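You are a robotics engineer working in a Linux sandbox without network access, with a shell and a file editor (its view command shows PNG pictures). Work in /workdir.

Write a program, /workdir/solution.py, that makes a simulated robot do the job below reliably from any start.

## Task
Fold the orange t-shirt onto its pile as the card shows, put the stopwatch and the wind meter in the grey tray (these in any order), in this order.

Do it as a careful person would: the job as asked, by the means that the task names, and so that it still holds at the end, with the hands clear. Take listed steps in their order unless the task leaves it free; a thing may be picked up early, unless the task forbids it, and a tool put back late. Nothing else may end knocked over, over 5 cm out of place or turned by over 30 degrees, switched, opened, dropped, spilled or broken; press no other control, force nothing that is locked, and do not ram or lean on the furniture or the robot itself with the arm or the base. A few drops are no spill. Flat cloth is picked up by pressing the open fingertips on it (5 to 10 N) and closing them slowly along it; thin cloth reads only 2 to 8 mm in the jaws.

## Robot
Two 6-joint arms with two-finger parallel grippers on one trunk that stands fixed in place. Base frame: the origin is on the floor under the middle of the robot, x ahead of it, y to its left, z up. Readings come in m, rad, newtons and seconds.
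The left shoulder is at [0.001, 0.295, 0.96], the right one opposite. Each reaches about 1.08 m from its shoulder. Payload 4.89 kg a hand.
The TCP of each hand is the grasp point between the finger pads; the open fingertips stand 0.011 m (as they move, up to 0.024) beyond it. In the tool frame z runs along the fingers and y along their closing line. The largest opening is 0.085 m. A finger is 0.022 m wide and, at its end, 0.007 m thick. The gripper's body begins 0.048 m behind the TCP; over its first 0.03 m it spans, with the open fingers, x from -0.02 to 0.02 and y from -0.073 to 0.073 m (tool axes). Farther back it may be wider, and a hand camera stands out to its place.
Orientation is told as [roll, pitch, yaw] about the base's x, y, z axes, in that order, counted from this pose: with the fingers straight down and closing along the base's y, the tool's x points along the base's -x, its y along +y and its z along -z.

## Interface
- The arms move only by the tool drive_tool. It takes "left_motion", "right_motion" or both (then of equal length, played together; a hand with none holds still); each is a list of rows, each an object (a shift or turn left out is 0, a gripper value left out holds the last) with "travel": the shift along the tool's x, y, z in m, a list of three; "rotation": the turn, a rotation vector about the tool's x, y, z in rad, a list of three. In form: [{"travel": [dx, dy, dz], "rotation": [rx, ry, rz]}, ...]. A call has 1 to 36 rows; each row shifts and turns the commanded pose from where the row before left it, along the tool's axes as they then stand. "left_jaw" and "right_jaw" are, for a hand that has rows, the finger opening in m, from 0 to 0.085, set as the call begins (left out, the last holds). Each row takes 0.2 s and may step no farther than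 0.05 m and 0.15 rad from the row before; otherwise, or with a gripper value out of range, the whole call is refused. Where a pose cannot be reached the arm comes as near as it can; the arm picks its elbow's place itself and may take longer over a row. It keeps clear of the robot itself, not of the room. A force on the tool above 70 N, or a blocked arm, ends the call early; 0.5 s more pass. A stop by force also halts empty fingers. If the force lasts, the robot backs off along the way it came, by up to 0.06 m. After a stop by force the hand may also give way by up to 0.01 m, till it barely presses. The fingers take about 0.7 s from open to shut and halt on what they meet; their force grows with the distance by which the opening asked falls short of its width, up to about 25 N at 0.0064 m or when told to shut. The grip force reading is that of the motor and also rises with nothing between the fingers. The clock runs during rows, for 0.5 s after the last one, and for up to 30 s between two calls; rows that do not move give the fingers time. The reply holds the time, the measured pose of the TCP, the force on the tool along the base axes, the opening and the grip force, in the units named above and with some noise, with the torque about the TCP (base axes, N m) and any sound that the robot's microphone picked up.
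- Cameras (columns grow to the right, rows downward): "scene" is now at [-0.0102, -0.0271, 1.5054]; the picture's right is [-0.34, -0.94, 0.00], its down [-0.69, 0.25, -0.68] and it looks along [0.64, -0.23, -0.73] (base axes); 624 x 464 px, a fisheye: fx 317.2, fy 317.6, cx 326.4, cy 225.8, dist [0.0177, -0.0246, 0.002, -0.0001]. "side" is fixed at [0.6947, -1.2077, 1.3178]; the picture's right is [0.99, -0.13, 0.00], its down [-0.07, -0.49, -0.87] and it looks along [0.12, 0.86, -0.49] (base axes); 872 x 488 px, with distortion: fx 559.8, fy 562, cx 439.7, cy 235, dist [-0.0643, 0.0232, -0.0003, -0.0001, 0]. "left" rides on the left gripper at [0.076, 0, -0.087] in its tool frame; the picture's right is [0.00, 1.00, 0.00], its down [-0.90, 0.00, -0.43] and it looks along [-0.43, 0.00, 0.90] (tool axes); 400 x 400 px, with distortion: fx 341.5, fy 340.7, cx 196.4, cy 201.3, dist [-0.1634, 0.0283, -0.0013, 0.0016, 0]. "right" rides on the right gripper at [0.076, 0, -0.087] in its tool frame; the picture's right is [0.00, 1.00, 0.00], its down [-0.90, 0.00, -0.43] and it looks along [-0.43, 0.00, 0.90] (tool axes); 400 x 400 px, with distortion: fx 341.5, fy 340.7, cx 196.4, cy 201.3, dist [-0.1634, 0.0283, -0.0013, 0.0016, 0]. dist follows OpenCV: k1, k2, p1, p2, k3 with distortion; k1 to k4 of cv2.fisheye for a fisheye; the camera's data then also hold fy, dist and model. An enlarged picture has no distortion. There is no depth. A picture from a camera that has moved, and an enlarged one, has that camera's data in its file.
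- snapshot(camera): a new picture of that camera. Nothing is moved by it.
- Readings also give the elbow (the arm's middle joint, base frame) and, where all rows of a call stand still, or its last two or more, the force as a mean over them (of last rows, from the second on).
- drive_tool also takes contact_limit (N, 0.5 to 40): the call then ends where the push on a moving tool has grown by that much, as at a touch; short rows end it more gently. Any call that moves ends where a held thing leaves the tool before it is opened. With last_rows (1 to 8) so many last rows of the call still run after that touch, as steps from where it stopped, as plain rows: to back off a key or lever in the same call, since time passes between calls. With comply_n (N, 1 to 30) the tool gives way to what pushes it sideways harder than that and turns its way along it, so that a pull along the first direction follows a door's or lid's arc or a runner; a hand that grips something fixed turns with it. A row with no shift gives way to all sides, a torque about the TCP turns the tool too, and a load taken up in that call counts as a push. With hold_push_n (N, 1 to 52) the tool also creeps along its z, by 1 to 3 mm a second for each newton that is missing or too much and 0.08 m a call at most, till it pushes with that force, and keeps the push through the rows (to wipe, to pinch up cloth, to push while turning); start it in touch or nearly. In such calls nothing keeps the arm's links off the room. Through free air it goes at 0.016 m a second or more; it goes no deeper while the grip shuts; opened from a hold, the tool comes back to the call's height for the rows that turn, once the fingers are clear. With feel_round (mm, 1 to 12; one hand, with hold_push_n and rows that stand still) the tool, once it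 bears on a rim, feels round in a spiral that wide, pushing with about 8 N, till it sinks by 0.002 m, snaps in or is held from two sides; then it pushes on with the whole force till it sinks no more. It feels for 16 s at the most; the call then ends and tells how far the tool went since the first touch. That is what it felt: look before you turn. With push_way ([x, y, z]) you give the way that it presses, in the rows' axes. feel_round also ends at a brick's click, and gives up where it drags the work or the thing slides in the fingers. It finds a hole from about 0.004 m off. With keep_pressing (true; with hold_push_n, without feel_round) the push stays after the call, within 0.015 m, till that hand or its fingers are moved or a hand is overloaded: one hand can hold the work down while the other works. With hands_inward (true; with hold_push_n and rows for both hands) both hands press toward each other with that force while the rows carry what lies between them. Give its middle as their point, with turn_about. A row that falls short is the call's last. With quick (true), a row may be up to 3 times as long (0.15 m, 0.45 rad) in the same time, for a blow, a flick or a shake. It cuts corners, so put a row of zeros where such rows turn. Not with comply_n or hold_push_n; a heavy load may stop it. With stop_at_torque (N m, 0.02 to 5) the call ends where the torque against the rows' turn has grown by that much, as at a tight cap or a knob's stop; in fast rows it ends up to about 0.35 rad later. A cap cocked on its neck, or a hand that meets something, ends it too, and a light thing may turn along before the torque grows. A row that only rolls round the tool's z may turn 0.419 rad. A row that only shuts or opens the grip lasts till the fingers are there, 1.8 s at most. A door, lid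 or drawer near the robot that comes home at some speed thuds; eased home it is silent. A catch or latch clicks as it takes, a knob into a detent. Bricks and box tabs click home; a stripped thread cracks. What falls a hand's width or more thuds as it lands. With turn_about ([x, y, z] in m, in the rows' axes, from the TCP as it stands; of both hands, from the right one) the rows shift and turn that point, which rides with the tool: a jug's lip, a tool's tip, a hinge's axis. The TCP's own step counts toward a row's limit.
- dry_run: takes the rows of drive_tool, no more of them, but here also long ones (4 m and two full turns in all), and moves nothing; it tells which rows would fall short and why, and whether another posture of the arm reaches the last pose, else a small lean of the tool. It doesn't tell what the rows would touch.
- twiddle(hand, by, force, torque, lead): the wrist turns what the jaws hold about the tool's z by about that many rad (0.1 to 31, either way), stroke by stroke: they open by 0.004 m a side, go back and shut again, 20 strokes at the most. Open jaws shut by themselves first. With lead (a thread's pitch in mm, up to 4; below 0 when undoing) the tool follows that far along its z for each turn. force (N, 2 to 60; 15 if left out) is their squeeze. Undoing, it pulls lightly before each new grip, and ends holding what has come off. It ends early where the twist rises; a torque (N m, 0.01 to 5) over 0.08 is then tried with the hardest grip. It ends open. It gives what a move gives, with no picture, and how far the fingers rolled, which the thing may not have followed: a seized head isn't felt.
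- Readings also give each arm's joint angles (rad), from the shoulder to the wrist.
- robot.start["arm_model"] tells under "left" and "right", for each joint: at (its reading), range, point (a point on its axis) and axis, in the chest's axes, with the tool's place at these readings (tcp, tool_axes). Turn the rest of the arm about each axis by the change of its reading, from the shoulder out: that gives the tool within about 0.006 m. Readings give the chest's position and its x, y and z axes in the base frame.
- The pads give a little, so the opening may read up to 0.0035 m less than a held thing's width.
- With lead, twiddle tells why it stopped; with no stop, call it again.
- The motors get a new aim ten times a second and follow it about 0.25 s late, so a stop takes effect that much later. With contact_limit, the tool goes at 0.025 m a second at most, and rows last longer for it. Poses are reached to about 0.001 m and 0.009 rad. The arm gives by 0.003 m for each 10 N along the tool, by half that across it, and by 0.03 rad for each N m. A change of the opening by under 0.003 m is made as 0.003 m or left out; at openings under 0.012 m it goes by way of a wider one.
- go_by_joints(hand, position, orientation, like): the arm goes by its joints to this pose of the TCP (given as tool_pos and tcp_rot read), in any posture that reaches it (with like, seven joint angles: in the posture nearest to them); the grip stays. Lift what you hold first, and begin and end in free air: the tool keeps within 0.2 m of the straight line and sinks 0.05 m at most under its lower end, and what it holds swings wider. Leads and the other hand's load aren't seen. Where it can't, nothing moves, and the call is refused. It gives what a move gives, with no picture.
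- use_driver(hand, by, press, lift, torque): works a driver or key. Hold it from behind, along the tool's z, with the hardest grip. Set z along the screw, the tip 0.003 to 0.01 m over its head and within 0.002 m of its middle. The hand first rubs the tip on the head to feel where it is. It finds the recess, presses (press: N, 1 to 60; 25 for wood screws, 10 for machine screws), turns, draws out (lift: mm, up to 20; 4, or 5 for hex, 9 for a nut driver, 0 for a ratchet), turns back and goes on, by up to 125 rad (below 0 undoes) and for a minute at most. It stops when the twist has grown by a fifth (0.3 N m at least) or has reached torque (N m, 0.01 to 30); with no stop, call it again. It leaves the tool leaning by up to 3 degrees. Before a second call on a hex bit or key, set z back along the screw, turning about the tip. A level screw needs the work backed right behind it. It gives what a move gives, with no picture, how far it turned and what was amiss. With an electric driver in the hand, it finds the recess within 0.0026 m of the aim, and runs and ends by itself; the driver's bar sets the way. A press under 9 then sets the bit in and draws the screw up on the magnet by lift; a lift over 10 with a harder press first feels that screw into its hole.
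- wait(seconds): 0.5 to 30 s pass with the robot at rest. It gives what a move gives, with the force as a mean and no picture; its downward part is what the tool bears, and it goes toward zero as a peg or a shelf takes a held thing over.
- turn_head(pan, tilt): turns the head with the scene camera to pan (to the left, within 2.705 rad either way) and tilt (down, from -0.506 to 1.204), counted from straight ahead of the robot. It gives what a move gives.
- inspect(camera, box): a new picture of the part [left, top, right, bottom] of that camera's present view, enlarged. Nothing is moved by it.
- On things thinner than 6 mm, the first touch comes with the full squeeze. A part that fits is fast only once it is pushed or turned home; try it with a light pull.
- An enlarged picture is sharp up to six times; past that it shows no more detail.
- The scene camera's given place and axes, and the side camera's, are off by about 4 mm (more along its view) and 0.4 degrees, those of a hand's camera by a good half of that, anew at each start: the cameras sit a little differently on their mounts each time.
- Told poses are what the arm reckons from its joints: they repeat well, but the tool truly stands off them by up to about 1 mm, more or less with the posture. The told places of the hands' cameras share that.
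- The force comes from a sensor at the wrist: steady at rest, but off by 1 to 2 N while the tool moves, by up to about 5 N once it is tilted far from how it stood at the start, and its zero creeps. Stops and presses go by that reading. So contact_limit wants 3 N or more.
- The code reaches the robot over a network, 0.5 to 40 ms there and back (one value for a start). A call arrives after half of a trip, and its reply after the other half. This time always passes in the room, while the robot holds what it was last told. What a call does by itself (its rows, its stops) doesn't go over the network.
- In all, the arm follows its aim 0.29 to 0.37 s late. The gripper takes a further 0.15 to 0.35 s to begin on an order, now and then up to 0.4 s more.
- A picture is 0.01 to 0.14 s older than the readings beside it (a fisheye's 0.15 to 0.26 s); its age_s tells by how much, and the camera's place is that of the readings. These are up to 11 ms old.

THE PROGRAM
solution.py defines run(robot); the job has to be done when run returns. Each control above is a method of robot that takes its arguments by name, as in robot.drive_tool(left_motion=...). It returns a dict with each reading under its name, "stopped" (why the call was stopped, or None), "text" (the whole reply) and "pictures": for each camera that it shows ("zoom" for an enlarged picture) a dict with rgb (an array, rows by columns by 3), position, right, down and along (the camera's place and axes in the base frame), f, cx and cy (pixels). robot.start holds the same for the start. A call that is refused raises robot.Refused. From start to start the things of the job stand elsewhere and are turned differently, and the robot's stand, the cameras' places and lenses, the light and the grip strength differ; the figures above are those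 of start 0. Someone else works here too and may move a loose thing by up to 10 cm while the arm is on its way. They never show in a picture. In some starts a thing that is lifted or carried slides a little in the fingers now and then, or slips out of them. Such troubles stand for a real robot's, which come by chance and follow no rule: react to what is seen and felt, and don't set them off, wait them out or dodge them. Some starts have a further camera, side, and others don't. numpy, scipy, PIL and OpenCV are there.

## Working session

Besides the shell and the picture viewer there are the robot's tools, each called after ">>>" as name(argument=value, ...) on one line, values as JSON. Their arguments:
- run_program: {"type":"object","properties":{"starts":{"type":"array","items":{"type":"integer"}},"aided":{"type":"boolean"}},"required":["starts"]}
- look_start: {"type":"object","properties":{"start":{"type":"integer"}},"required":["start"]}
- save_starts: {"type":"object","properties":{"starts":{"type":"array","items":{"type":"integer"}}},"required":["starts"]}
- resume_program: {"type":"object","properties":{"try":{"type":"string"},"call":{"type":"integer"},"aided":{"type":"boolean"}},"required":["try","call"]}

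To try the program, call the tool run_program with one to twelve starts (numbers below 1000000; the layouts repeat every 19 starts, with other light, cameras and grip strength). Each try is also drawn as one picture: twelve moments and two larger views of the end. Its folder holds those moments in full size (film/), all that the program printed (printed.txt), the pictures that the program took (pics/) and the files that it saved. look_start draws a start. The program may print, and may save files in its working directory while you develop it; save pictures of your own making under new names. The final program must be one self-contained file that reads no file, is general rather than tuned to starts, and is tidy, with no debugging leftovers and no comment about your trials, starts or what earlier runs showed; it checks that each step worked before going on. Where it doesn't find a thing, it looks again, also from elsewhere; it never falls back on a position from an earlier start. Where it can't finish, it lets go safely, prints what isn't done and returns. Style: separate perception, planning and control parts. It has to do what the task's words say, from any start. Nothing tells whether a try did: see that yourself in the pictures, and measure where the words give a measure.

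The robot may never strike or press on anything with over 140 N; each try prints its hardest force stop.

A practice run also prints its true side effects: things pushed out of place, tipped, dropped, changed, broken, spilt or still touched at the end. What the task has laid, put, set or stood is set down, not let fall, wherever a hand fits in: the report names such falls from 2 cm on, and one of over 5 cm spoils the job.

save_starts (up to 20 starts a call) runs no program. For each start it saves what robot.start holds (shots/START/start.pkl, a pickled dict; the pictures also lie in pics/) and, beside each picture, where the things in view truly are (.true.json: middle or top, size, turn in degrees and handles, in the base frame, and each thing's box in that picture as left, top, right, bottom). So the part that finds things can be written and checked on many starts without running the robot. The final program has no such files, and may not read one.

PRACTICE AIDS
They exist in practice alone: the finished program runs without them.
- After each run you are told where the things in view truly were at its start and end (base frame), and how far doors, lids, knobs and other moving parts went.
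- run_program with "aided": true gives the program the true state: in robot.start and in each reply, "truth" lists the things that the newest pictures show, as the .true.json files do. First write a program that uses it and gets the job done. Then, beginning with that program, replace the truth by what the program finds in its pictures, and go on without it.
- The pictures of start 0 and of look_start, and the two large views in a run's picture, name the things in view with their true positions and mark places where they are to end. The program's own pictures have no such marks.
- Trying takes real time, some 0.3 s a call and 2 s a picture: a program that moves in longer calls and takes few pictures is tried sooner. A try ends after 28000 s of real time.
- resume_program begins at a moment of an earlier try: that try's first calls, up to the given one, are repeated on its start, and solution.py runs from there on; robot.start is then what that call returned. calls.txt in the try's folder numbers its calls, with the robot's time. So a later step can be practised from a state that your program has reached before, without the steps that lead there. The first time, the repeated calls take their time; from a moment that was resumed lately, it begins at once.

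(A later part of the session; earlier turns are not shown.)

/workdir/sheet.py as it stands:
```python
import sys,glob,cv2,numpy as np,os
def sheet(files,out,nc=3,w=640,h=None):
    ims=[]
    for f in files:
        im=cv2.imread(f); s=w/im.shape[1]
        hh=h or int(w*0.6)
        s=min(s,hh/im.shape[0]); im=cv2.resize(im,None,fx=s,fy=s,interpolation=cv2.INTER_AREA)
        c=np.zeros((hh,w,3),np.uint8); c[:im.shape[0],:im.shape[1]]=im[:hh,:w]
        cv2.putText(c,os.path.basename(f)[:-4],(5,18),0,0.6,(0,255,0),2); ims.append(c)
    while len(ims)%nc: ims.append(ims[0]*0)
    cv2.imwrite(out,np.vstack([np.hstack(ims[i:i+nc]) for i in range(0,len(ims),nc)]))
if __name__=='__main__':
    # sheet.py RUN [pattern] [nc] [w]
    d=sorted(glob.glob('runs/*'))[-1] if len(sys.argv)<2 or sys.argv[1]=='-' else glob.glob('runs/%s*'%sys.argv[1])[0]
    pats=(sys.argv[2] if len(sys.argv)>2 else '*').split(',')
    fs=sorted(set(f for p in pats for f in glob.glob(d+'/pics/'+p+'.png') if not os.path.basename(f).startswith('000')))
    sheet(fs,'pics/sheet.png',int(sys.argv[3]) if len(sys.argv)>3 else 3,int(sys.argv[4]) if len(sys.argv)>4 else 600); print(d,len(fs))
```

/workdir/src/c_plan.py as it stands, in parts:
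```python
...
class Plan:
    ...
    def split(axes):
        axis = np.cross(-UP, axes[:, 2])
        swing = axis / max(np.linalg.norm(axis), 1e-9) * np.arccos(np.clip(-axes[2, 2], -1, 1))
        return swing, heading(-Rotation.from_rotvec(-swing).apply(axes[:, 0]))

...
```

>>> run_program(starts=[46,112,113,114,115,116,117,118,122,125,127,141], aided=true)

```text
start 46: the program ran to its end; ended at 619 s after 225 calls; force stops 0; side effects: none; picture: runs/035_start46/film.png
truly, at the start (base frame, m): orange t-shirt middle [0.706, 0.523, 0.742], its own corners (two of the hem, then the upper outer ends) [[0.394, 0.468, 0.742], [0.652, 0.21, 0.743], [0.99, 0.418, 0.743], [0.602, 0.806, 0.743]], the middle of its top edge [0.865, 0.681, 0.742], 100% lying open; stopwatch middle [0.801, 0.263, 0.749], turned -46.0 degrees; grey tray top [0.351, 0.669, 0.744], turned -49.0 degrees; wind meter middle [0.847, 0.154, 0.749], turned 101.0 degrees; open day tray middle [0.351, 0.669, 0.752], turned -49.0 degrees; spare receiver pack middle [0.537, -0.269, 0.74], turned 50.0 degrees; folded orange t-shirt middle [0.49, 0.882, 0.771], turned -44.0 degrees
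truly, at the end (base frame, m): orange t-shirt middle [0.48, 0.879, 0.794], its own corners (two of the hem, then the upper outer ends) [[0.511, 1.003, 0.791], [0.574, 0.916, 0.789], [0.482, 0.952, 0.801], [0.494, 0.922, 0.786]], the middle of its top edge [0.568, 0.967, 0.777], 28% lying open; stopwatch middle [0.333, 0.684, 0.753], turned -136.0 degrees; grey tray top [0.35, 0.667, 0.744], turned -49.0 degrees; wind meter middle [0.373, 0.647, 0.753], turned 131.0 degrees
truly, parts that move: blue tool box lid turns from 0 (shut) to 100 (open) degrees: -0 at the start, -0 to -0 on the way, -0 at the end; blue tool box latch turns from 0 (shut) to 80 (open) degrees: -0 at the start, -0 to -0 on the way, -0 at the end

start 112: the program ran to its end; ended at 420 s after 154 calls; force stops 0; side effects: none; picture: runs/035_start112/film.png
truly, at the start (base frame, m): orange t-shirt middle [0.869, -0.33, 0.742], its own corners (two of the hem, then the upper outer ends) [[0.609, -0.147, 0.742], [0.61, -0.512, 0.743], [0.996, -0.604, 0.743], [0.996, -0.055, 0.743]], the middle of its top edge [1.093, -0.33, 0.742], 100% lying open; stopwatch middle [0.831, -0.614, 0.749], turned -75.0 degrees; grey tray top [0.708, 0.016, 0.744], turned -85.0 degrees; wind meter middle [0.847, -0.721, 0.749], turned 128.0 degrees; open day tray middle [0.708, 0.016, 0.752], turned -85.0 degrees
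truly, at the end (base frame, m): orange t-shirt middle [0.953, 0.079, 0.795], its own corners (two of the hem, then the upper outer ends) [[1.041, 0.119, 0.789], [1.031, 0.058, 0.785], [0.996, 0.085, 0.794], [1.017, 0.039, 0.806]], the middle of its top edge [1.08, 0.088, 0.779], 28% lying open; stopwatch middle [0.709, -0.008, 0.753], turned 3.0 degrees; grey tray top [0.709, 0.016, 0.744], turned -85.0 degrees; wind meter middle [0.708, 0.043, 0.753], turned 95.0 degrees; spare receiver pack middle [0.19, -0.77, 0.74], turned 5.0 degrees; spare servo pack middle [0.06, -0.77, 0.74], turned -6.0 degrees
truly, parts that move: blue tool box lid turns from 0 (shut) to 100 (open) degrees: -0 at the start, -0 to -0 on the way, -0 at the end; blue tool box latch turns from 0 (shut) to 80 (open) degrees: -0 at the start, -0 to -0 on the way, -0 at the end

start 113: the program ran to its end; ended at 423 s after 153 calls; force stops 0; side effects: none; picture: runs/035_start113/film.png
truly, at the start (base frame, m): orange t-shirt middle [0.869, -0.28, 0.742], its own corners (two of the hem, then the upper outer ends) [[0.609, -0.097, 0.742], [0.61, -0.462, 0.743], [0.996, -0.554, 0.743], [0.996, -0.005, 0.743]], the middle of its top edge [1.093, -0.28, 0.742], 100% lying open; stopwatch middle [0.882, -0.568, 0.749], turned -103.0 degrees; grey tray top [0.717, 0.076, 0.744], turned -84.0 degrees; wind meter middle [0.776, -0.712, 0.749], turned -32.0 degrees; spare receiver pack middle [0.19, -0.72, 0.74], turned 5.0 degrees; open day tray middle [0.717, 0.076, 0.752], turned -84.0 degrees; spare servo pack middle [0.06, -0.72, 0.74], turned -6.0 degrees; leaflet middle [0.449, -1.08, 0.863], turned -90.0 degrees
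truly, at the end (base frame, m): orange t-shirt middle [0.949, 0.137, 0.794], its own corners (two of the hem, then the upper outer ends) [[1.048, 0.202, 0.786], [1.042, 0.113, 0.79], [1.005, 0.188, 0.795], [0.991, 0.142, 0.786]], the middle of its top edge [1.081, 0.144, 0.779], 28% lying open; stopwatch middle [0.72, 0.056, 0.753], turned -175.0 degrees; grey tray top [0.715, 0.083, 0.744], turned -84.0 degrees; wind meter middle [0.709, 0.112, 0.753], turned -84.0 degrees; spare receiver pack middle [0.19, -0.72, 0.74], turned 5.0 degrees
truly, parts that move: blue tool box lid turns from 0 (shut) to 100 (open) degrees: -0 at the start, -0 to -0 on the way, -0 at the end

start 114: the program ran to its end; ended at 435 s after 159 calls; force stops 0; side effects: none; picture: runs/035_start114/film.png
truly, at the start (base frame, m): orange t-shirt middle [0.869, -0.23, 0.742], its own corners (two of the hem, then the upper outer ends) [[0.609, -0.047, 0.742], [0.609, -0.412, 0.743], [0.996, -0.504, 0.743], [0.996, 0.045, 0.743]], the middle of its top edge [1.093, -0.23, 0.742], 100% lying open; stopwatch middle [0.806, -0.457, 0.749], turned -58.0 degrees; grey tray top [0.738, 0.119, 0.744], turned -106.0 degrees; wind meter middle [0.794, -0.681, 0.749], turned 108.0 degrees; spare receiver pack middle [0.19, -0.67, 0.74], turned 5.0 degrees; open day tray middle [0.738, 0.119, 0.752], turned -106.0 degrees; spare servo pack middle [0.06, -0.67, 0.74], turned -6.0 degrees; leaflet middle [0.449, -1.03, 0.863], turned -90.0 degrees
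truly, at the end (base frame, m): orange t-shirt middle [0.957, 0.187, 0.796], its own corners (two of the hem, then the upper outer ends) [[1.031, 0.22, 0.786], [1.046, 0.157, 0.785], [1.007, 0.248, 0.805], [0.984, 0.186, 0.793]], the middle of its top edge [1.086, 0.207, 0.775], 27% lying open; stopwatch middle [0.733, 0.096, 0.753], turned -20.0 degrees; grey tray top [0.74, 0.122, 0.744], turned -106.0 degrees; wind meter middle [0.748, 0.148, 0.753], turned 74.0 degrees; spare receiver pack middle [0.19, -0.67, 0.74], turned 5.0 degrees
truly, parts that move: blue tool box lid turns from 0 (shut) to 100 (open) degrees: -0 at the start, -0 to -0 on the way, -0 at the end

start 115: the program ran to its end; ended at 427 s after 154 calls; force stops 0; side effects: none; picture: runs/035_start115/film.png
truly, at the start (base frame, m): orange t-shirt middle [0.869, -0.23, 0.742], its own corners (two of the hem, then the upper outer ends) [[0.609, -0.048, 0.742], [0.609, -0.412, 0.743], [0.996, -0.504, 0.743], [0.996, 0.044, 0.743]], the middle of its top edge [1.093, -0.23, 0.742], 100% lying open; stopwatch middle [0.835, -0.534, 0.749], turned -12.0 degrees; grey tray top [0.694, 0.09, 0.744], turned -89.0 degrees; wind meter middle [0.733, -0.642, 0.749], turned -81.0 degrees; open day tray middle [0.694, 0.09, 0.752], turned -89.0 degrees
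truly, at the end (base frame, m): orange t-shirt middle [0.956, 0.188, 0.794], its own corners (two of the hem, then the upper outer ends) [[1.038, 0.232, 0.787], [1.041, 0.18, 0.792], [1.007, 0.245, 0.804], [1.017, 0.201, 0.793]], the middle of its top edge [1.082, 0.182, 0.771], 28% lying open; stopwatch middle [0.696, 0.058, 0.753], turned -6.0 degrees; grey tray top [0.695, 0.088, 0.744], turned -89.0 degrees; wind meter middle [0.694, 0.115, 0.753], turned -88.0 degrees; spare receiver pack middle [0.19, -0.67, 0.74], turned 5.0 degrees
truly, parts that move: blue tool box lid turns from 0 (shut) to 100 (open) degrees: -0 at the start, -0 to -0 on the way, -0 at the end

start 116: the program ran to its end; ended at 427 s after 154 calls; force stops 0; side effects: none; picture: runs/035_start116/film.png
truly, at the start (base frame, m): orange t-shirt middle [0.869, -0.23, 0.742], its own corners (two of the hem, then the upper outer ends) [[0.609, -0.047, 0.742], [0.609, -0.412, 0.743], [0.996, -0.504, 0.743], [0.996, 0.045, 0.743]], the middle of its top edge [1.093, -0.23, 0.742], 100% lying open; stopwatch middle [0.724, -0.572, 0.749], turned -121.0 degrees; grey tray top [0.717, 0.093, 0.744], turned -94.0 degrees; wind meter middle [0.878, -0.605, 0.749], turned 12.0 degrees; open day tray middle [0.717, 0.093, 0.752], turned -94.0 degrees
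truly, at the end (base frame, m): orange t-shirt middle [0.951, 0.196, 0.795], its own corners (two of the hem, then the upper outer ends) [[1.032, 0.251, 0.788], [1.028, 0.178, 0.787], [1.0, 0.244, 0.806], [1.021, 0.192, 0.782]], the middle of its top edge [1.082, 0.19, 0.774], 29% lying open; stopwatch middle [0.717, 0.061, 0.753], turned -179.0 degrees; grey tray top [0.717, 0.09, 0.744], turned -94.0 degrees; wind meter middle [0.72, 0.119, 0.753], turned 86.0 degrees; spare receiver pack middle [0.19, -0.67, 0.74], turned 5.0 degrees
truly, parts that move: blue tool box lid turns from 0 (shut) to 100 (open) degrees: -0 at the start, -0 to -0 on the way, -0 at the end

start 117: the program ran to its end; ended at 433 s after 154 calls; force stops 0; side effects: none; picture: runs/035_start117/film.png
truly, at the start (base frame, m): orange t-shirt middle [0.869, -0.23, 0.742], its own corners (two of the hem, then the upper outer ends) [[0.609, -0.047, 0.742], [0.609, -0.412, 0.743], [0.996, -0.504, 0.743], [0.996, 0.045, 0.743]], the middle of its top edge [1.093, -0.23, 0.742], 100% lying open; stopwatch middle [0.833, -0.492, 0.749], turned -64.0 degrees; grey tray top [0.709, 0.115, 0.744], turned -72.0 degrees; wind meter middle [0.894, -0.649, 0.749], turned 110.0 degrees; spare receiver pack middle [0.19, -0.67, 0.74], turned 5.0 degrees; open day tray middle [0.709, 0.115, 0.752], turned -72.0 degrees; spare servo pack middle [0.06, -0.67, 0.74], turned -6.0 degrees; leaflet middle [0.449, -1.03, 0.863], turned -90.0 degrees
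truly, at the end (base frame, m): orange t-shirt middle [0.952, 0.188, 0.795], its own corners (two of the hem, then the upper outer ends) [[1.025, 0.275, 0.786], [1.029, 0.172, 0.787], [1.018, 0.235, 0.793], [1.014, 0.185, 0.787]], the middle of its top edge [1.084, 0.186, 0.777], 29% lying open; stopwatch middle [0.722, 0.098, 0.753], turned 18.0 degrees; grey tray top [0.708, 0.121, 0.744], turned -72.0 degrees; wind meter middle [0.703, 0.151, 0.753], turned 108.0 degrees; spare receiver pack middle [0.19, -0.67, 0.74], turned 5.0 degrees
truly, parts that move: blue tool box lid turns from 0 (shut) to 100 (open) degrees: -0 at the start, -0 to -0 on the way, -0 at the end

start 118: the program ran to its end; ended at 441 s after 161 calls; force stops 0; side effects: none; picture: runs/035_start118/film.png
truly, at the start (base frame, m): orange t-shirt middle [0.869, -0.28, 0.742], its own corners (two of the hem, then the upper outer ends) [[0.609, -0.097, 0.742], [0.61, -0.462, 0.743], [0.996, -0.554, 0.743], [0.996, -0.005, 0.743]], the middle of its top edge [1.093, -0.28, 0.742], 100% lying open; stopwatch middle [0.759, -0.508, 0.749], turned -118.0 degrees; grey tray top [0.698, 0.044, 0.744], turned -93.0 degrees; wind meter middle [0.833, -0.644, 0.749], turned 173.0 degrees; open day tray middle [0.698, 0.044, 0.752], turned -93.0 degrees; spare receiver pack middle [0.19, -0.72, 0.74], turned 5.0 degrees
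truly, at the end (base frame, m): orange t-shirt middle [0.956, 0.137, 0.795], its own corners (two of the hem, then the upper outer ends) [[1.044, 0.177, 0.787], [1.027, 0.106, 0.795], [1.019, 0.19, 0.797], [1.009, 0.139, 0.789]], the middle of its top edge [1.084, 0.146, 0.772], 29% lying open; stopwatch middle [0.689, 0.072, 0.753], turned -177.0 degrees; grey tray top [0.701, 0.041, 0.744], turned -93.0 degrees; wind meter middle [0.711, 0.015, 0.753], turned 94.0 degrees; spare receiver pack middle [0.19, -0.72, 0.74], turned 5.0 degrees
truly, parts that move: blue tool box lid turns from 0 (shut) to 100 (open) degrees: -0 at the start, -0 to -0 on the way, -0 at the end; blue tool box latch turns from 0 (shut) to 80 (open) degrees: -0 at the start, -0 to -0 on the way, -0 at the end

start 122: the program ran to its end; ended at 450 s after 134 calls; force stops 0; side effects: none; picture: runs/035_start122/film.png
truly, at the start (base frame, m): orange t-shirt middle [0.706, 0.523, 0.742], its own corners (two of the hem, then the upper outer ends) [[0.394, 0.468, 0.742], [0.652, 0.21, 0.743], [0.99, 0.418, 0.743], [0.602, 0.806, 0.743]], the middle of its top edge [0.865, 0.681, 0.742], 100% lying open; stopwatch middle [0.801, 0.263, 0.749], turned -46.0 degrees; grey tray top [0.351, 0.669, 0.744], turned -49.0 degrees; wind meter middle [0.847, 0.154, 0.749], turned 101.0 degrees; spare servo pack middle [0.445, -0.361, 0.74], turned 39.0 degrees; open day tray middle [0.351, 0.669, 0.752], turned -49.0 degrees; spare receiver pack middle [0.537, -0.269, 0.74], turned 50.0 degrees; folded orange t-shirt middle [0.49, 0.882, 0.771], turned -44.0 degrees; folded orange t-shirt middle [0.493, 0.891, 0.75], turned -46.0 degrees
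truly, at the end (base frame, m): orange t-shirt middle [0.163, 0.937, 0.751], its own corners (two of the hem, then the upper outer ends) [[-0.047, 1.083, 0.742], [-0.049, 0.854, 0.719], [0.297, 0.699, 0.743], [0.222, 1.082, 0.758]], the middle of its top edge [0.344, 0.885, 0.756], 58% lying open; stopwatch middle [0.959, 0.118, 0.749], turned -33.0 degrees; grey tray top [0.021, 0.966, 0.744], turned -49.0 degrees; wind meter middle [0.01, 1.155, 0.749], turned 102.0 degrees
truly, parts that move: blue tool box lid turns from 0 (shut) to 100 (open) degrees: -0 at the start, -0 to -0 on the way, -0 at the end; blue tool box latch turns from 0 (shut) to 80 (open) degrees: -0 at the start, -0 to -0 on the way, -0 at the end
Stopped because the tray is not to be found
While tidying up: the tray is not to be found
Not done: folding the t-shirt onto its pile; putting the wind meter in the tray; putting the stopwatch in the tray; putting the tray back

start 125: the program ran to its end; ended at 641 s after 241 calls; force stops 0; side effects: none; picture: runs/035_start125/film.png
truly, at the start (base frame, m): orange t-shirt middle [0.706, 0.523, 0.742], its own corners (two of the hem, then the upper outer ends) [[0.394, 0.468, 0.742], [0.652, 0.21, 0.743], [0.99, 0.418, 0.743], [0.602, 0.806, 0.743]], the middle of its top edge [0.865, 0.681, 0.742], 100% lying open; stopwatch middle [0.982, 0.229, 0.749], turned 21.0 degrees; grey tray top [0.347, 0.62, 0.744], turned -45.0 degrees; wind meter middle [0.889, 0.19, 0.749], turned -137.0 degrees; open day tray middle [0.347, 0.62, 0.752], turned -45.0 degrees; spare receiver pack middle [0.537, -0.269, 0.74], turned 50.0 degrees; folded orange t-shirt middle [0.49, 0.882, 0.771], turned -44.0 degrees; folded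 orange t-shirt middle [0.493, 0.891, 0.75], turned -46.0 degrees
truly, at the end (base frame, m): orange t-shirt middle [0.47, 0.884, 0.791], its own corners (two of the hem, then the upper outer ends) [[0.504, 0.979, 0.785], [0.579, 0.896, 0.788], [0.486, 0.94, 0.793], [0.547, 0.926, 0.783]], the middle of its top edge [0.569, 0.974, 0.781], 30% lying open; stopwatch middle [0.37, 0.596, 0.753], turned 49.0 degrees; grey tray top [0.346, 0.618, 0.744], turned -45.0 degrees; wind meter middle [0.329, 0.635, 0.753], turned 135.0 degrees
truly, parts that move: blue tool box lid turns from 0 (shut) to 100 (open) degrees: -0 at the start, -0 to -0 on the way, -0 at the end

start 127: the program ran to its end; ended at 627 s after 236 calls; force stops 0; side effects: none; picture: runs/035_start127/film.png
truly, at the start (base frame, m): orange t-shirt middle [0.742, 0.487, 0.742], its own corners (two of the hem, then the upper outer ends) [[0.429, 0.433, 0.742], [0.687, 0.175, 0.743], [1.026, 0.383, 0.743], [0.637, 0.771, 0.743]], the middle of its top edge [0.9, 0.646, 0.742], 100% lying open; stopwatch middle [0.875, 0.29, 0.749], turned -65.0 degrees; grey tray top [0.398, 0.585, 0.744], turned -43.0 degrees; wind meter middle [0.992, 0.259, 0.749], turned 40.0 degrees; open day tray middle [0.398, 0.585, 0.752], turned -43.0 degrees; spare servo pack middle [0.481, -0.396, 0.74], turned 39.0 degrees; spare receiver pack middle [0.573, -0.304, 0.74], turned 50.0 degrees; folded orange t-shirt middle [0.525, 0.846, 0.771], turned -44.0 degrees; folded orange t-shirt middle [0.528, 0.856, 0.75], turned -46.0 degrees
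truly, at the end (base frame, m): orange t-shirt middle [0.529, 0.834, 0.793], its own corners (two of the hem, then the upper outer ends) [[0.54, 0.942, 0.79], [0.619, 0.867, 0.787], [0.553, 0.916, 0.795], [0.595, 0.866, 0.791]], the middle of its top edge [0.639, 0.907, 0.781], 29% lying open; stopwatch middle [0.387, 0.585, 0.753], turned -138.0 degrees; grey tray top [0.402, 0.576, 0.744], turned -43.0 degrees; wind meter middle [0.43, 0.56, 0.753], turned -43.0 degrees
truly, parts that move: blue tool box lid turns from 0 (shut) to 100 (open) degrees: -0 at the start, -0 to -0 on the way, -0 at the end

start 141: the program ran to its end; ended at 572 s after 206 calls; force stops 0; side effects: none; picture: runs/035_start141/film.png
truly, at the start (base frame, m): orange t-shirt middle [0.706, 0.523, 0.742], its own corners (two of the hem, then the upper outer ends) [[0.394, 0.468, 0.742], [0.652, 0.21, 0.743], [0.99, 0.418, 0.743], [0.602, 0.806, 0.743]], the middle of its top edge [0.865, 0.681, 0.742], 100% lying open; stopwatch middle [0.801, 0.263, 0.749], turned -46.0 degrees; grey tray top [0.351, 0.669, 0.744], turned -49.0 degrees; wind meter middle [0.847, 0.154, 0.749], turned 101.0 degrees; spare servo pack middle [0.445, -0.361, 0.74], turned 39.0 degrees; spare receiver pack middle [0.537, -0.269, 0.74], turned 50.0 degrees; open day tray middle [0.351, 0.669, 0.752], turned -49.0 degrees
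truly, at the end (base frame, m): orange t-shirt middle [0.49, 0.872, 0.793], its own corners (two of the hem, then the upper outer ends) [[0.544, 0.947, 0.792], [0.585, 0.887, 0.79], [0.538, 0.943, 0.794], [0.529, 0.897, 0.791]], the middle of its top edge [0.569, 0.97, 0.772], 30% lying open; stopwatch middle [0.331, 0.691, 0.753], turned 49.0 degrees; grey tray top [0.35, 0.671, 0.744], turned -49.0 degrees; wind meter middle [0.367, 0.647, 0.753], turned 131.0 degrees
truly, parts that move: blue tool box lid turns from 0 (shut) to 100 (open) degrees: -0 at the start, -0 to -0 on the way, -0 at the end
```

```bash
cd /workdir && grep -v "^travel" runs/035_start122/log.txt | sed -E "s/; the comm.*//; s/ r=[0-9]+//" | cut -c1-200 | sed -n '1,125p'
```

```text
look_over<do t=1.4 |l [0.454, 0.546, 1.129] F[0.3, 0.2, 0.1] op 0.0851 g 0 |r [0.456, -0.423, 1.13] F[-0.1, 0.1, -0.4] op 0.0851 g 0 
GLIMPSE t-shirt [0.703, 0.517] cpu 0.0
FOUND t-shirt [0.854, -0.0, 0]  m_01
GLIMPSE stopwatch [0.75, -0.255] cpu 0.0
FOUND stopwatch [0.753, -0.253, -5] err [-0.  4.] -4 m_02
GLIMPSE wind meter [0.708, -0.366] cpu 0.0
FOUND wind meter [0.711, -0.365, -33] err [3. 4.] 1 m_03
GLIMPSE pile None cpu 0.0
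GLIMPSE pile [0.963, 0.408] cpu 0.0
FOUND pile [0.967, 0.407, -1] err [-5.  3.] -2 top [0.968, 0.401, 1] low [0.977, 0.406, -1] m_04
GLIMPSE tray [0.716, 0.354] cpu 8.0
FOUND tray [0.72, 0.354, -4] err [-3.  4.] 0 m_05
SPOT  [0.755, 0.52, -4]
feel<touch_table t=57.6 |l [0.255, 0.815, 0.751] F[-0.6, 0.1, 2.3] op 0.0851 g 0 [('stopped', "stopped in row 12 (left hand): the force on the tool changed by as much as was asked
feel<touch_table t=58.6 |l [0.255, 0.815, 0.751] F[-0.5, 0.6, 1.8] op 0.0851 g 0 [('stopped', "stopped in row 2 (left hand): the force on the tool changed by as much as was asked
rise<touch_table t=59.8 |l [0.255, 0.815, 0.79] F[-0.3, 0.5, -0.3] op 0.0851 g 0 
TABLE 0.7397
plan plan_sides_in cost 1.10 slack -0.000 {'right': 1, 'left': 1} right cpu 3.4
plan plan_halving cost 1.32 slack -0.001 {'left': 1, 'right': -1} left cpu 7.6
LAYOUT [0.763, -0.194, 67] -1 right [0.708, 0.232, 89] ('left', 'right') cpu 13
SPOT  [0.695, 0.792, -4]
FOUND tray [0.714, 0.35, -4] err [-5. -3.] 0 m_08
plan plan_carry cost 0.00 slack 0.003 {'left': 1} left cpu 0.0
take<carry t=87.9 |l [0.294, 0.621, 0.806] F[0.2, -0.3, 0.4] op 0.0307 g 0 
feel<take t=90.0 |l [0.295, 0.622, 0.776] F[-0.2, 0.0, 0.2] op 0.0307 g 0 
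set_jaws<take t=91.8 |l [0.295, 0.622, 0.776] F[-0.2, 0.0, 0.3] op 0.0026 g 34 
<genexpr><convey t=95.3 |l [0.099, 0.801, 0.782] F[0.4, 0.1, -0.5] op 0.0026 g 35 
<genexpr><convey t=97.9 |l [-0.032, 0.92, 0.782] F[1.3, 0.7, -0.5] op 0.0026 g 35 
lower<carry t=99.0 |l [-0.03, 0.921, 0.782] F[0.1, -0.3, -1.0] op 0.0026 g 34 
feel<lower t=100.3 |l [-0.031, 0.922, 0.776] F[-0.4, 0.5, 1.4] op 0.0026 g 34 [('stopped', "stopped in row 4 (left hand): the force on the tool changed by as much as was asked
feel<lower t=101.4 |l [-0.031, 0.921, 0.776] F[0.1, 0.3, 1.7] op 0.0026 g 35 [('stopped', "stopped in row 3 (left hand): the force on the tool changed by as much as was asked
set_jaws<release t=102.8 |l [-0.031, 0.921, 0.776] F[0.2, -0.3, 0.7] op 0.0300 g 0 
release<carry t=104.1 |l [-0.031, 0.92, 0.836] F[0.4, -0.3, 0.0] op 0.0300 g 0 
FOUND tray [0.692, 0.787, -4] err [ 1. -7.] 0 m_09
SPOT  [0.818, 0.93, -33]
FOUND wind meter [0.7, -0.365, -34] err [-5. -4.] 0 m_11
plan plan_carry cost 0.00 slack 0.071 {'left': 1} left cpu 0.0
FOUND wind meter [0.701, -0.361, -34] err [-7. -0.] 0 m_12
take<carry t=123.6 |l [0.842, 0.15, 0.795] F[0.1, 0.7, 0.5] op 0.0663 g 0 
feel<take t=125.8 |l [0.842, 0.15, 0.765] F[0.1, 0.8, 0.4] op 0.0663 g 0 
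set_jaws<take t=127.3 |l [0.842, 0.15, 0.765] F[0.3, 0.8, 0.4] op 0.0399 g 39 
<genexpr><convey t=131.0 |l [0.664, 0.364, 0.8] F[-0.1, 0.2, -0.2] op 0.0399 g 39 
<genexpr><convey t=134.8 |l [0.455, 0.612, 0.777] F[0.6, 0.2, -0.1] op 0.0399 g 38 
<genexpr><convey t=138.5 |l [0.234, 0.851, 0.778] F[0.1, 0.0, 0.1] op 0.0399 g 39 
<genexpr><convey t=142.2 |l [0.041, 1.116, 0.806] F[0.3, -0.1, 0.1] op 0.0399 g 38 
<genexpr><convey t=143.9 |l [0.01, 1.15, 0.808] F[-0.4, 0.0, 0.2] op 0.0399 g 39 
lower<carry t=145.0 |l [0.01, 1.15, 0.808] F[-0.3, 0.2, -0.2] op 0.0399 g 38 
feel<lower t=147.3 |l [0.01, 1.15, 0.779] F[-0.1, 0.2, 1.5] op 0.0399 g 39 [('stopped', "stopped in row 9 (left hand): the force on the tool changed by as much as was asked
feel<lower t=148.4 |l [0.01, 1.15, 0.778] F[0.9, 0.1, 0.1] op 0.0399 g 39 [('stopped', "stopped in row 3 (left hand): the force on the tool changed by as much as was asked
<genexpr><convey t=152.0 |l [0.189, 0.935, 0.807] F[-0.3, 0.4, -0.2] op 0.0399 g 38 
<genexpr><convey t=155.7 |l [0.39, 0.678, 0.779] F[-0.4, 0.6, 0.7] op 0.0399 g 38 
<genexpr><convey t=159.4 |l [0.604, 0.437, 0.778] F[0.2, 1.1, 0.4] op 0.0399 g 39 
<genexpr><convey t=163.2 |l [0.813, 0.187, 0.8] F[-0.6, 0.8, -0.2] op 0.0399 g 39 
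<genexpr><convey t=164.5 |l [0.842, 0.149, 0.8] F[-0.2, 1.2, 0.2] op 0.0399 g 39 
feel<carry t=166.6 |l [0.843, 0.149, 0.777] F[0.5, 0.5, 1.0] op 0.0399 g 39 [('stopped', "stopped in row 7 (left hand): the force on the tool changed by as much as was asked
feel<carry t=167.7 |l [0.843, 0.149, 0.775] F[-0.5, 0.6, -0.4] op 0.0399 g 38 [('stopped', "stopped in row 3 (left hand): the force on the tool changed by as much as was asked
feel<carry t=168.8 |l [0.842, 0.149, 0.773] F[0.1, 0.7, 0.0] op 0.0399 g 39 [('stopped', "stopped in row 3 (left hand): the force on the tool changed by as much as was asked
set_jaws<release t=170.2 |l [0.843, 0.149, 0.773] F[-0.1, 0.4, 0.8] op 0.0459 g 0 
release<carry t=171.5 |l [0.842, 0.149, 0.833] F[0.2, 0.8, 0.0] op 0.0459 g 0 
FOUND wind meter [0.696, -0.365, -33] err [-7. -3.] -0 m_13
FOUND tray [0.697, 0.787, -4] err [ 5. -3.] 0 m_14
SPOT  [0.815, 0.934, -33]
FOUND wind meter [0.696, -0.365, -33] err [-7. -3.] -0 m_16
plan plan_carry cost 0.00 slack 0.071 {'left': 1} left cpu 0.0
FOUND wind meter [0.698, -0.361, -33] err [-8.  0.] 0 m_17
take<carry t=197.2 |l [0.839, 0.148, 0.794] F[0.2, 0.6, 0.7] op 0.0660 g 0 
feel<take t=199.1 |l [0.84, 0.147, 0.766] F[-0.1, 0.2, 1.0] op 0.0660 g 0 
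set_jaws<take t=205.0 |l [0.84, 0.148, 0.767] F[0.2, 0.6, 5.0] op 0.0419 g 39 
<genexpr><convey t=208.8 |l [0.659, 0.362, 0.799] F[0.0, 0.5, -0.3] op 0.0419 g 39 
<genexpr><convey t=212.5 |l [0.451, 0.613, 0.778] F[0.3, 0.2, -0.6] op 0.0419 g 39 
<genexpr><convey t=216.2 |l [0.236, 0.856, 0.806] F[0.0, 0.2, -0.3] op 0.0419 g 39 
<genexpr><convey t=220.0 |l [0.035, 1.116, 0.807] F[-0.2, 0.2, -0.6] op 0.0419 g 39 
<genexpr><convey t=221.3 |l [0.005, 1.15, 0.808] F[0.2, 0.4, -0.2] op 0.0419 g 38 
lower<carry t=222.4 |l [0.005, 1.15, 0.807] F[0.0, 0.7, -0.1] op 0.0419 g 39 
feel<lower t=225.1 |l [0.005, 1.15, 0.766] F[0.0, -0.7, 2.7] op 0.0419 g 38 [('stopped', "stopped in row 11 (left hand): the force on the tool changed by as much as was asked
feel<lower t=226.3 |l [0.005, 1.15, 0.766] F[-0.6, 0.1, 2.6] op 0.0419 g 39 [('stopped', "stopped in row 3 (left hand): the force on the tool changed by as much as was asked
set_jaws<release t=228.1 |l [0.005, 1.15, 0.765] F[0.2, 0.1, 1.3] op 0.0459 g 0 
release<carry t=229.2 |l [0.005, 1.15, 0.826] F[-0.5, 0.9, -0.1] op 0.0459 g 0 
FOUND wind meter [0.818, 0.937, -34] err [-5. -0.] -1 m_18
FOUND tray None  m_19
GLIMPSE tray None cpu 3.2
FOUND tray None  m_20
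GLIMPSE tray None cpu 3.3
GLIMPSE tray None cpu 7.9
GLIMPSE tray None cpu 7.4
GLIMPSE tray [0.963, 0.792] cpu 7.6
FOUND tray None  m_21
GLIMPSE tray None cpu 3.4
FOUND tray None  m_22
GLIMPSE tray None cpu 3.1
GLIMPSE tray None cpu 7.6
GLIMPSE tray None cpu 7.6
PRINT Stopped because the tray is not to be found
FOUND tray None  m_23
GLIMPSE tray None cpu 3.1
FOUND tray None  m_24
GLIMPSE tray None cpu 3.4
GLIMPSE tray None cpu 7.5
GLIMPSE tray None cpu 7.5
GLIMPSE tray [0.963, 0.792] cpu 7.3
FOUND tray None  m_25
GLIMPSE tray None cpu 3.2
FOUND tray None  m_26
GLIMPSE tray None cpu 3.1
GLIMPSE tray None cpu 7.2
GLIMPSE tray None cpu 7.7
PRINT While tidying up: the tray is not to be found
PRINT Not done: folding the t-shirt onto its pile; putting the wind meter in the tray; putting the stopwatch in the tray; putting the tray back
END
```

View /workdir/runs/035_start122/film.png

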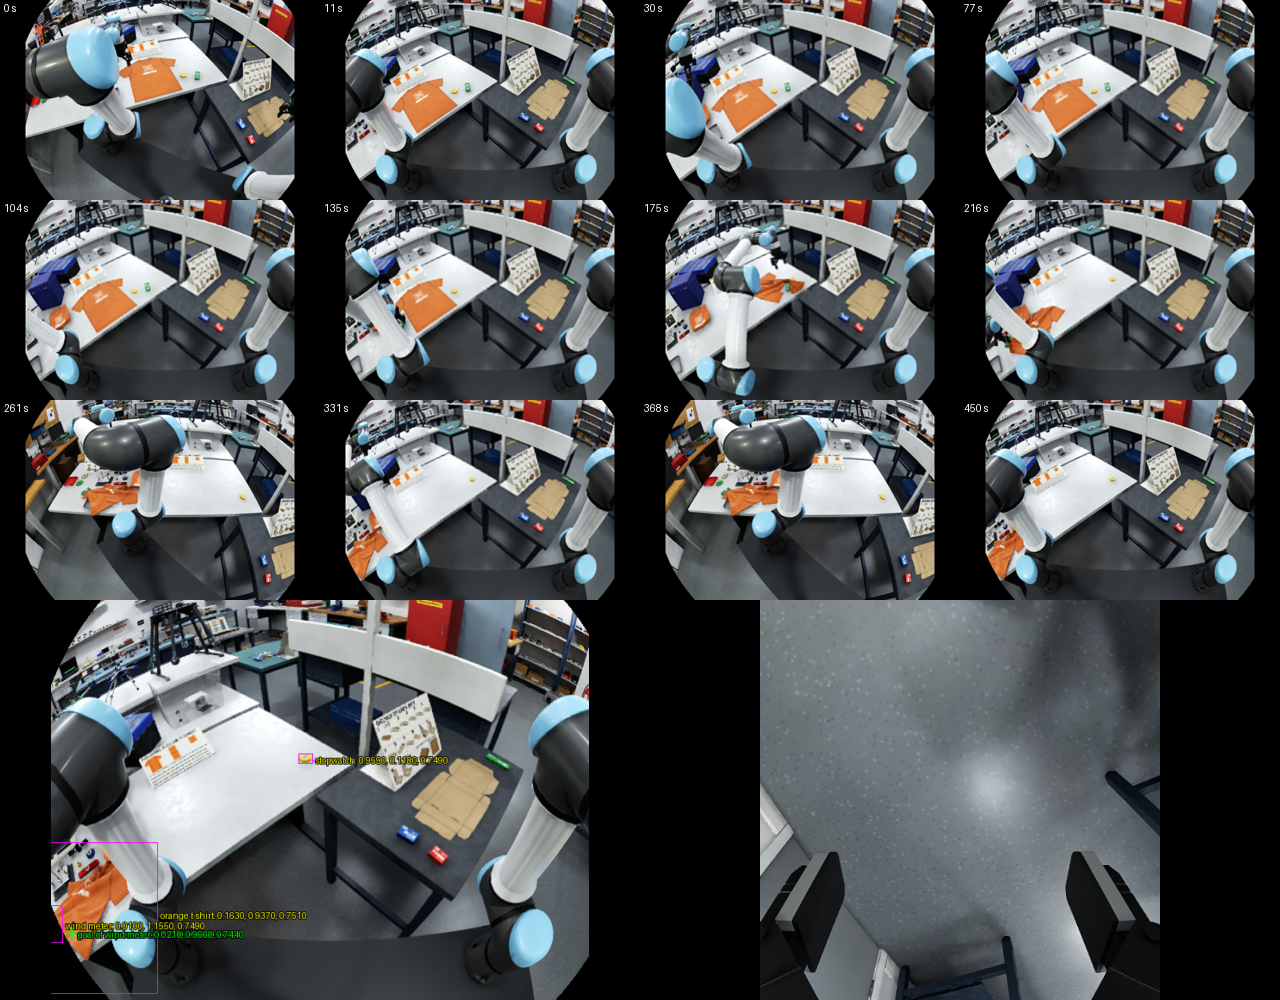

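```bash
cd /workdir && for d in runs/035_*; do echo "== $d slips $(grep -c 'convey.*left the tool' $d/log.txt) pushes $(grep -c ^PUSH $d/log.txt)"; grep -h -E "^(PRINT|FOLD|GONE True|Traceback)" $d/log.txt | tail -1 | cut -c1-110; grep -h "^TRUE" $d/log.txt | sed -n '1p;$p' | cut -c1-150;  grep -h "^FOUND pile" $d/log.txt | sed -n '$p' | cut -c1-120; done; python3 - <<'EOF'
from sheet import sheet
import glob,shutil
fs=[]
for d in sorted(glob.glob('runs/035_*')):
    f=sorted(glob.glob(d+'/m_*_pile.png'))[-1]; g='/tmp/s/'+d.split('start')[1]+'.png'; shutil.copy(f,g); fs.append(g)
sheet(fs,'pics/sheet.png',4,330,330)
EOF
```

```text
== runs/035_start112 slips 0 pushes 1
FOLD  [0.853, 0.406, 4] L 0.247 W 0.200 out 0.005 m_15
TRUE  top 0.034 [-9. -8.] [[80, 28, 8], [68, -32, 4], [34, -4, 13], [53, -50, 25], [116, -4, 2]]
TRUE  top 0.034 [-2. -8.] [[88, 27, 8], [74, -33, 4], [41, -4, 13], [59, -51, 25], [125, -6, -2]]
FOUND pile [0.955, 0.416, 5] err [ 3. -5.] 2 top [0.952, 0.42, 3] low [0.96, 0.426, 1] m_16
== runs/035_start113 slips 0 pushes 1
FOLD  [0.823, 0.405, -1] L 0.250 W 0.204 out 0.007 m_15
TRUE  top 0.037 [-15.   3.] [[86, 63, 5], [77, -25, 8], [43, 51, 14], [27, 7, 5], [116, 3, 2]]
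TRUE  top 0.037 [-8.  2.] [[93, 64, 5], [84, -25, 9], [50, 51, 14], [34, 6, 5], [124, 5, -2]]
FOUND pile [0.959, 0.407, 1] err [ 1. -3.] -1 top [0.959, 0.41, 2] low [0.966, 0.415, 0] m_16
== runs/035_start114 slips 0 pushes 2
FOLD  [0.79, 0.405, 1] L 0.249 W 0.195 out 0.004 m_15
TRUE  top 0.037 [-14.   2.] [[63, 30, 6], [72, -34, 4], [41, 59, 24], [13, 0, 12], [115, 12, 2]]
TRUE  top 0.037 [-2.  1.] [[75, 28, 5], [84, -36, 4], [53, 58, 24], [25, -2, 12], [128, 10, -6]]
FOUND pile [0.964, 0.419, 4] err [5. 1.] -1 top [0.959, 0.418, 5] low [0.968, 0.426, 3] m_18
== runs/035_start115 slips 0 pushes 1
FOLD  [0.795, 0.411, -1] L 0.251 W 0.200 out 0.006 m_15
TRUE  top 0.032 [-12.   6.] [[72, 47, 5], [72, -5, 11], [42, 60, 23], [49, 16, 12], [116, -6, 2]]
TRUE  top 0.032 [1. 6.] [[86, 44, 6], [86, -8, 11], [56, 59, 23], [63, 15, 12], [127, -9, -10]]
FOUND pile [0.962, 0.419, 0] err [5. 4.] -4 top [0.957, 0.415, 4] low [0.966, 0.422, 1] m_16
== runs/035_start116 slips 0 pushes 1
FOLD  [0.785, 0.415, 2] L 0.254 W 0.209 out 0.013 m_16
TRUE  top 0.036 [-13.  11.] [[69, 63, 7], [63, -9, 5], [38, 57, 25], [56, 4, 1], [117, -1, 2]]
TRUE  top 0.036 [-4. 12.] [[79, 64, 7], [73, -9, 6], [47, 58, 25], [66, 6, 1], [127, 2, -7]]
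FOUND pile [0.954, 0.426, 2] err [ 4. 10.] -0 top [0.95, 0.416, 2] low [0.957, 0.421, 0] m_17
== runs/035_start117 slips 0 pushes 1
FOLD  [0.786, 0.402, 0] L 0.253 W 0.207 out 0.011 m_15
TRUE  top 0.039 [-14.  -1.] [[62, 83, 5], [63, -20, 5], [54, 44, 12], [48, -6, 6], [115, -9, 2]]
TRUE  top 0.039 [-6. -1.] [[71, 82, 5], [70, -21, 6], [62, 43, 12], [56, -7, 6], [126, -10, -4]]
FOUND pile [0.955, 0.413, 0] err [ 1. -4.] -3 top [0.954, 0.418, 3] low [0.961, 0.423, 0] m_16
== runs/035_start118 slips 1 pushes 1
FOLD  [0.82, 0.408, 3] L 0.253 W 0.200 out 0.008 m_15
TRUE  top 0.035 [-10.   5.] [[81, 40, 6], [59, -30, 14], [56, 55, 16], [43, 4, 8], [121, 7, 2]]
TRUE  top 0.035 [0. 5.] [[91, 39, 6], [69, -31, 14], [67, 53, 16], [53, 3, 8], [129, 5, -9]]
FOUND pile [0.959, 0.414, 7] err [7. 6.] 3 top [0.952, 0.409, 4] low [0.961, 0.416, 1] m_16
== runs/035_start122 slips 0 pushes 0
PRINT Not done: folding the t-shirt onto its pile; putting the wind meter in the tray; putting the stopwatch i
FOUND pile [0.967, 0.407, -1] err [-5.  3.] -2 top [0.968, 0.401, 1] low [0.977, 0.406, -1] m_04
== runs/035_start125 slips 1 pushes 5
FOLD  [0.676, 0.199, 86] L 0.252 W 0.223 out 0.006 m_21
TRUE  top 0.033 [-27.  22.] [[62, 66, 4], [60, -40, 7], [22, 53, 12], [57, 1, 1], [105, 22, 2]]
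TRUE  top 0.032 [-12.  29.] [[81, 69, 4], [71, -43, 7], [40, 55, 12], [71, 1, 2], [122, 18, 0]]
FOUND pile [0.963, 0.4, 1] err [-19.   4.] -1 top [0.973, 0.383, 2] low [0.977, 0.388, 2] m_26
== runs/035_start127 slips 0 pushes 5
GONE True cells 1779 [0.14 0.33 0.5  0.61] true 0.009 m_38
TRUE  top 0.036 [-22.  -9.] [[56, 66, 9], [68, -40, 7], [49, 38, 14], [50, -27, 10], [108, -24, 2]]
TRUE  top 0.036 [ -6. -14.] [[77, 57, 9], [82, -52, 6], [68, 29, 14], [64, -36, 10], [124, -37, 0]]
FOUND pile [0.965, 0.39, -2] err [  5. -13.] -1 top [0.971, 0.402, -1] low [0.975, 0.397, -3] m_26
== runs/035_start141 slips 0 pushes 4
FOLD  [0.701, 0.218, 89] L 0.253 W 0.221 out 0.009 m_25
TRUE  top 0.033 [-19.   1.] [[72, 20, 11], [61, -52, 9], [64, 21, 13], [26, -6, 8], [107, 19, 2]]
TRUE  top 0.039 [ 1. -6.] [[93, 6, 11], [77, -65, 9], [86, 8, 13], [46, -17, 10], [127, 3, -9]]
FOUND pile [0.964, 0.404, -2] err [7. 2.] -4 top [0.958, 0.408, 2] low [0.965, 0.409, 0] m_29
== runs/035_start46 slips 1 pushes 4
FOLD  [0.697, 0.18, 72] L 0.253 W 0.203 out 0.004 m_31
TRUE  top 0.035 [-20.   5.] [[90, 70, 10], [73, -36, 8], [34, 55, 20], [20, 24, 5], [105, 3, 2]]
TRUE  top 0.035 [ 3. 10.] [[117, 68, 10], [92, -36, 8], [59, 57, 20], [44, 28, 5], [127, 2, -4]]
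FOUND pile [0.971, 0.401, 0] err [-1.  9.] -4 top [0.965, 0.394, 4] low [0.975, 0.397, 2] m_35
```

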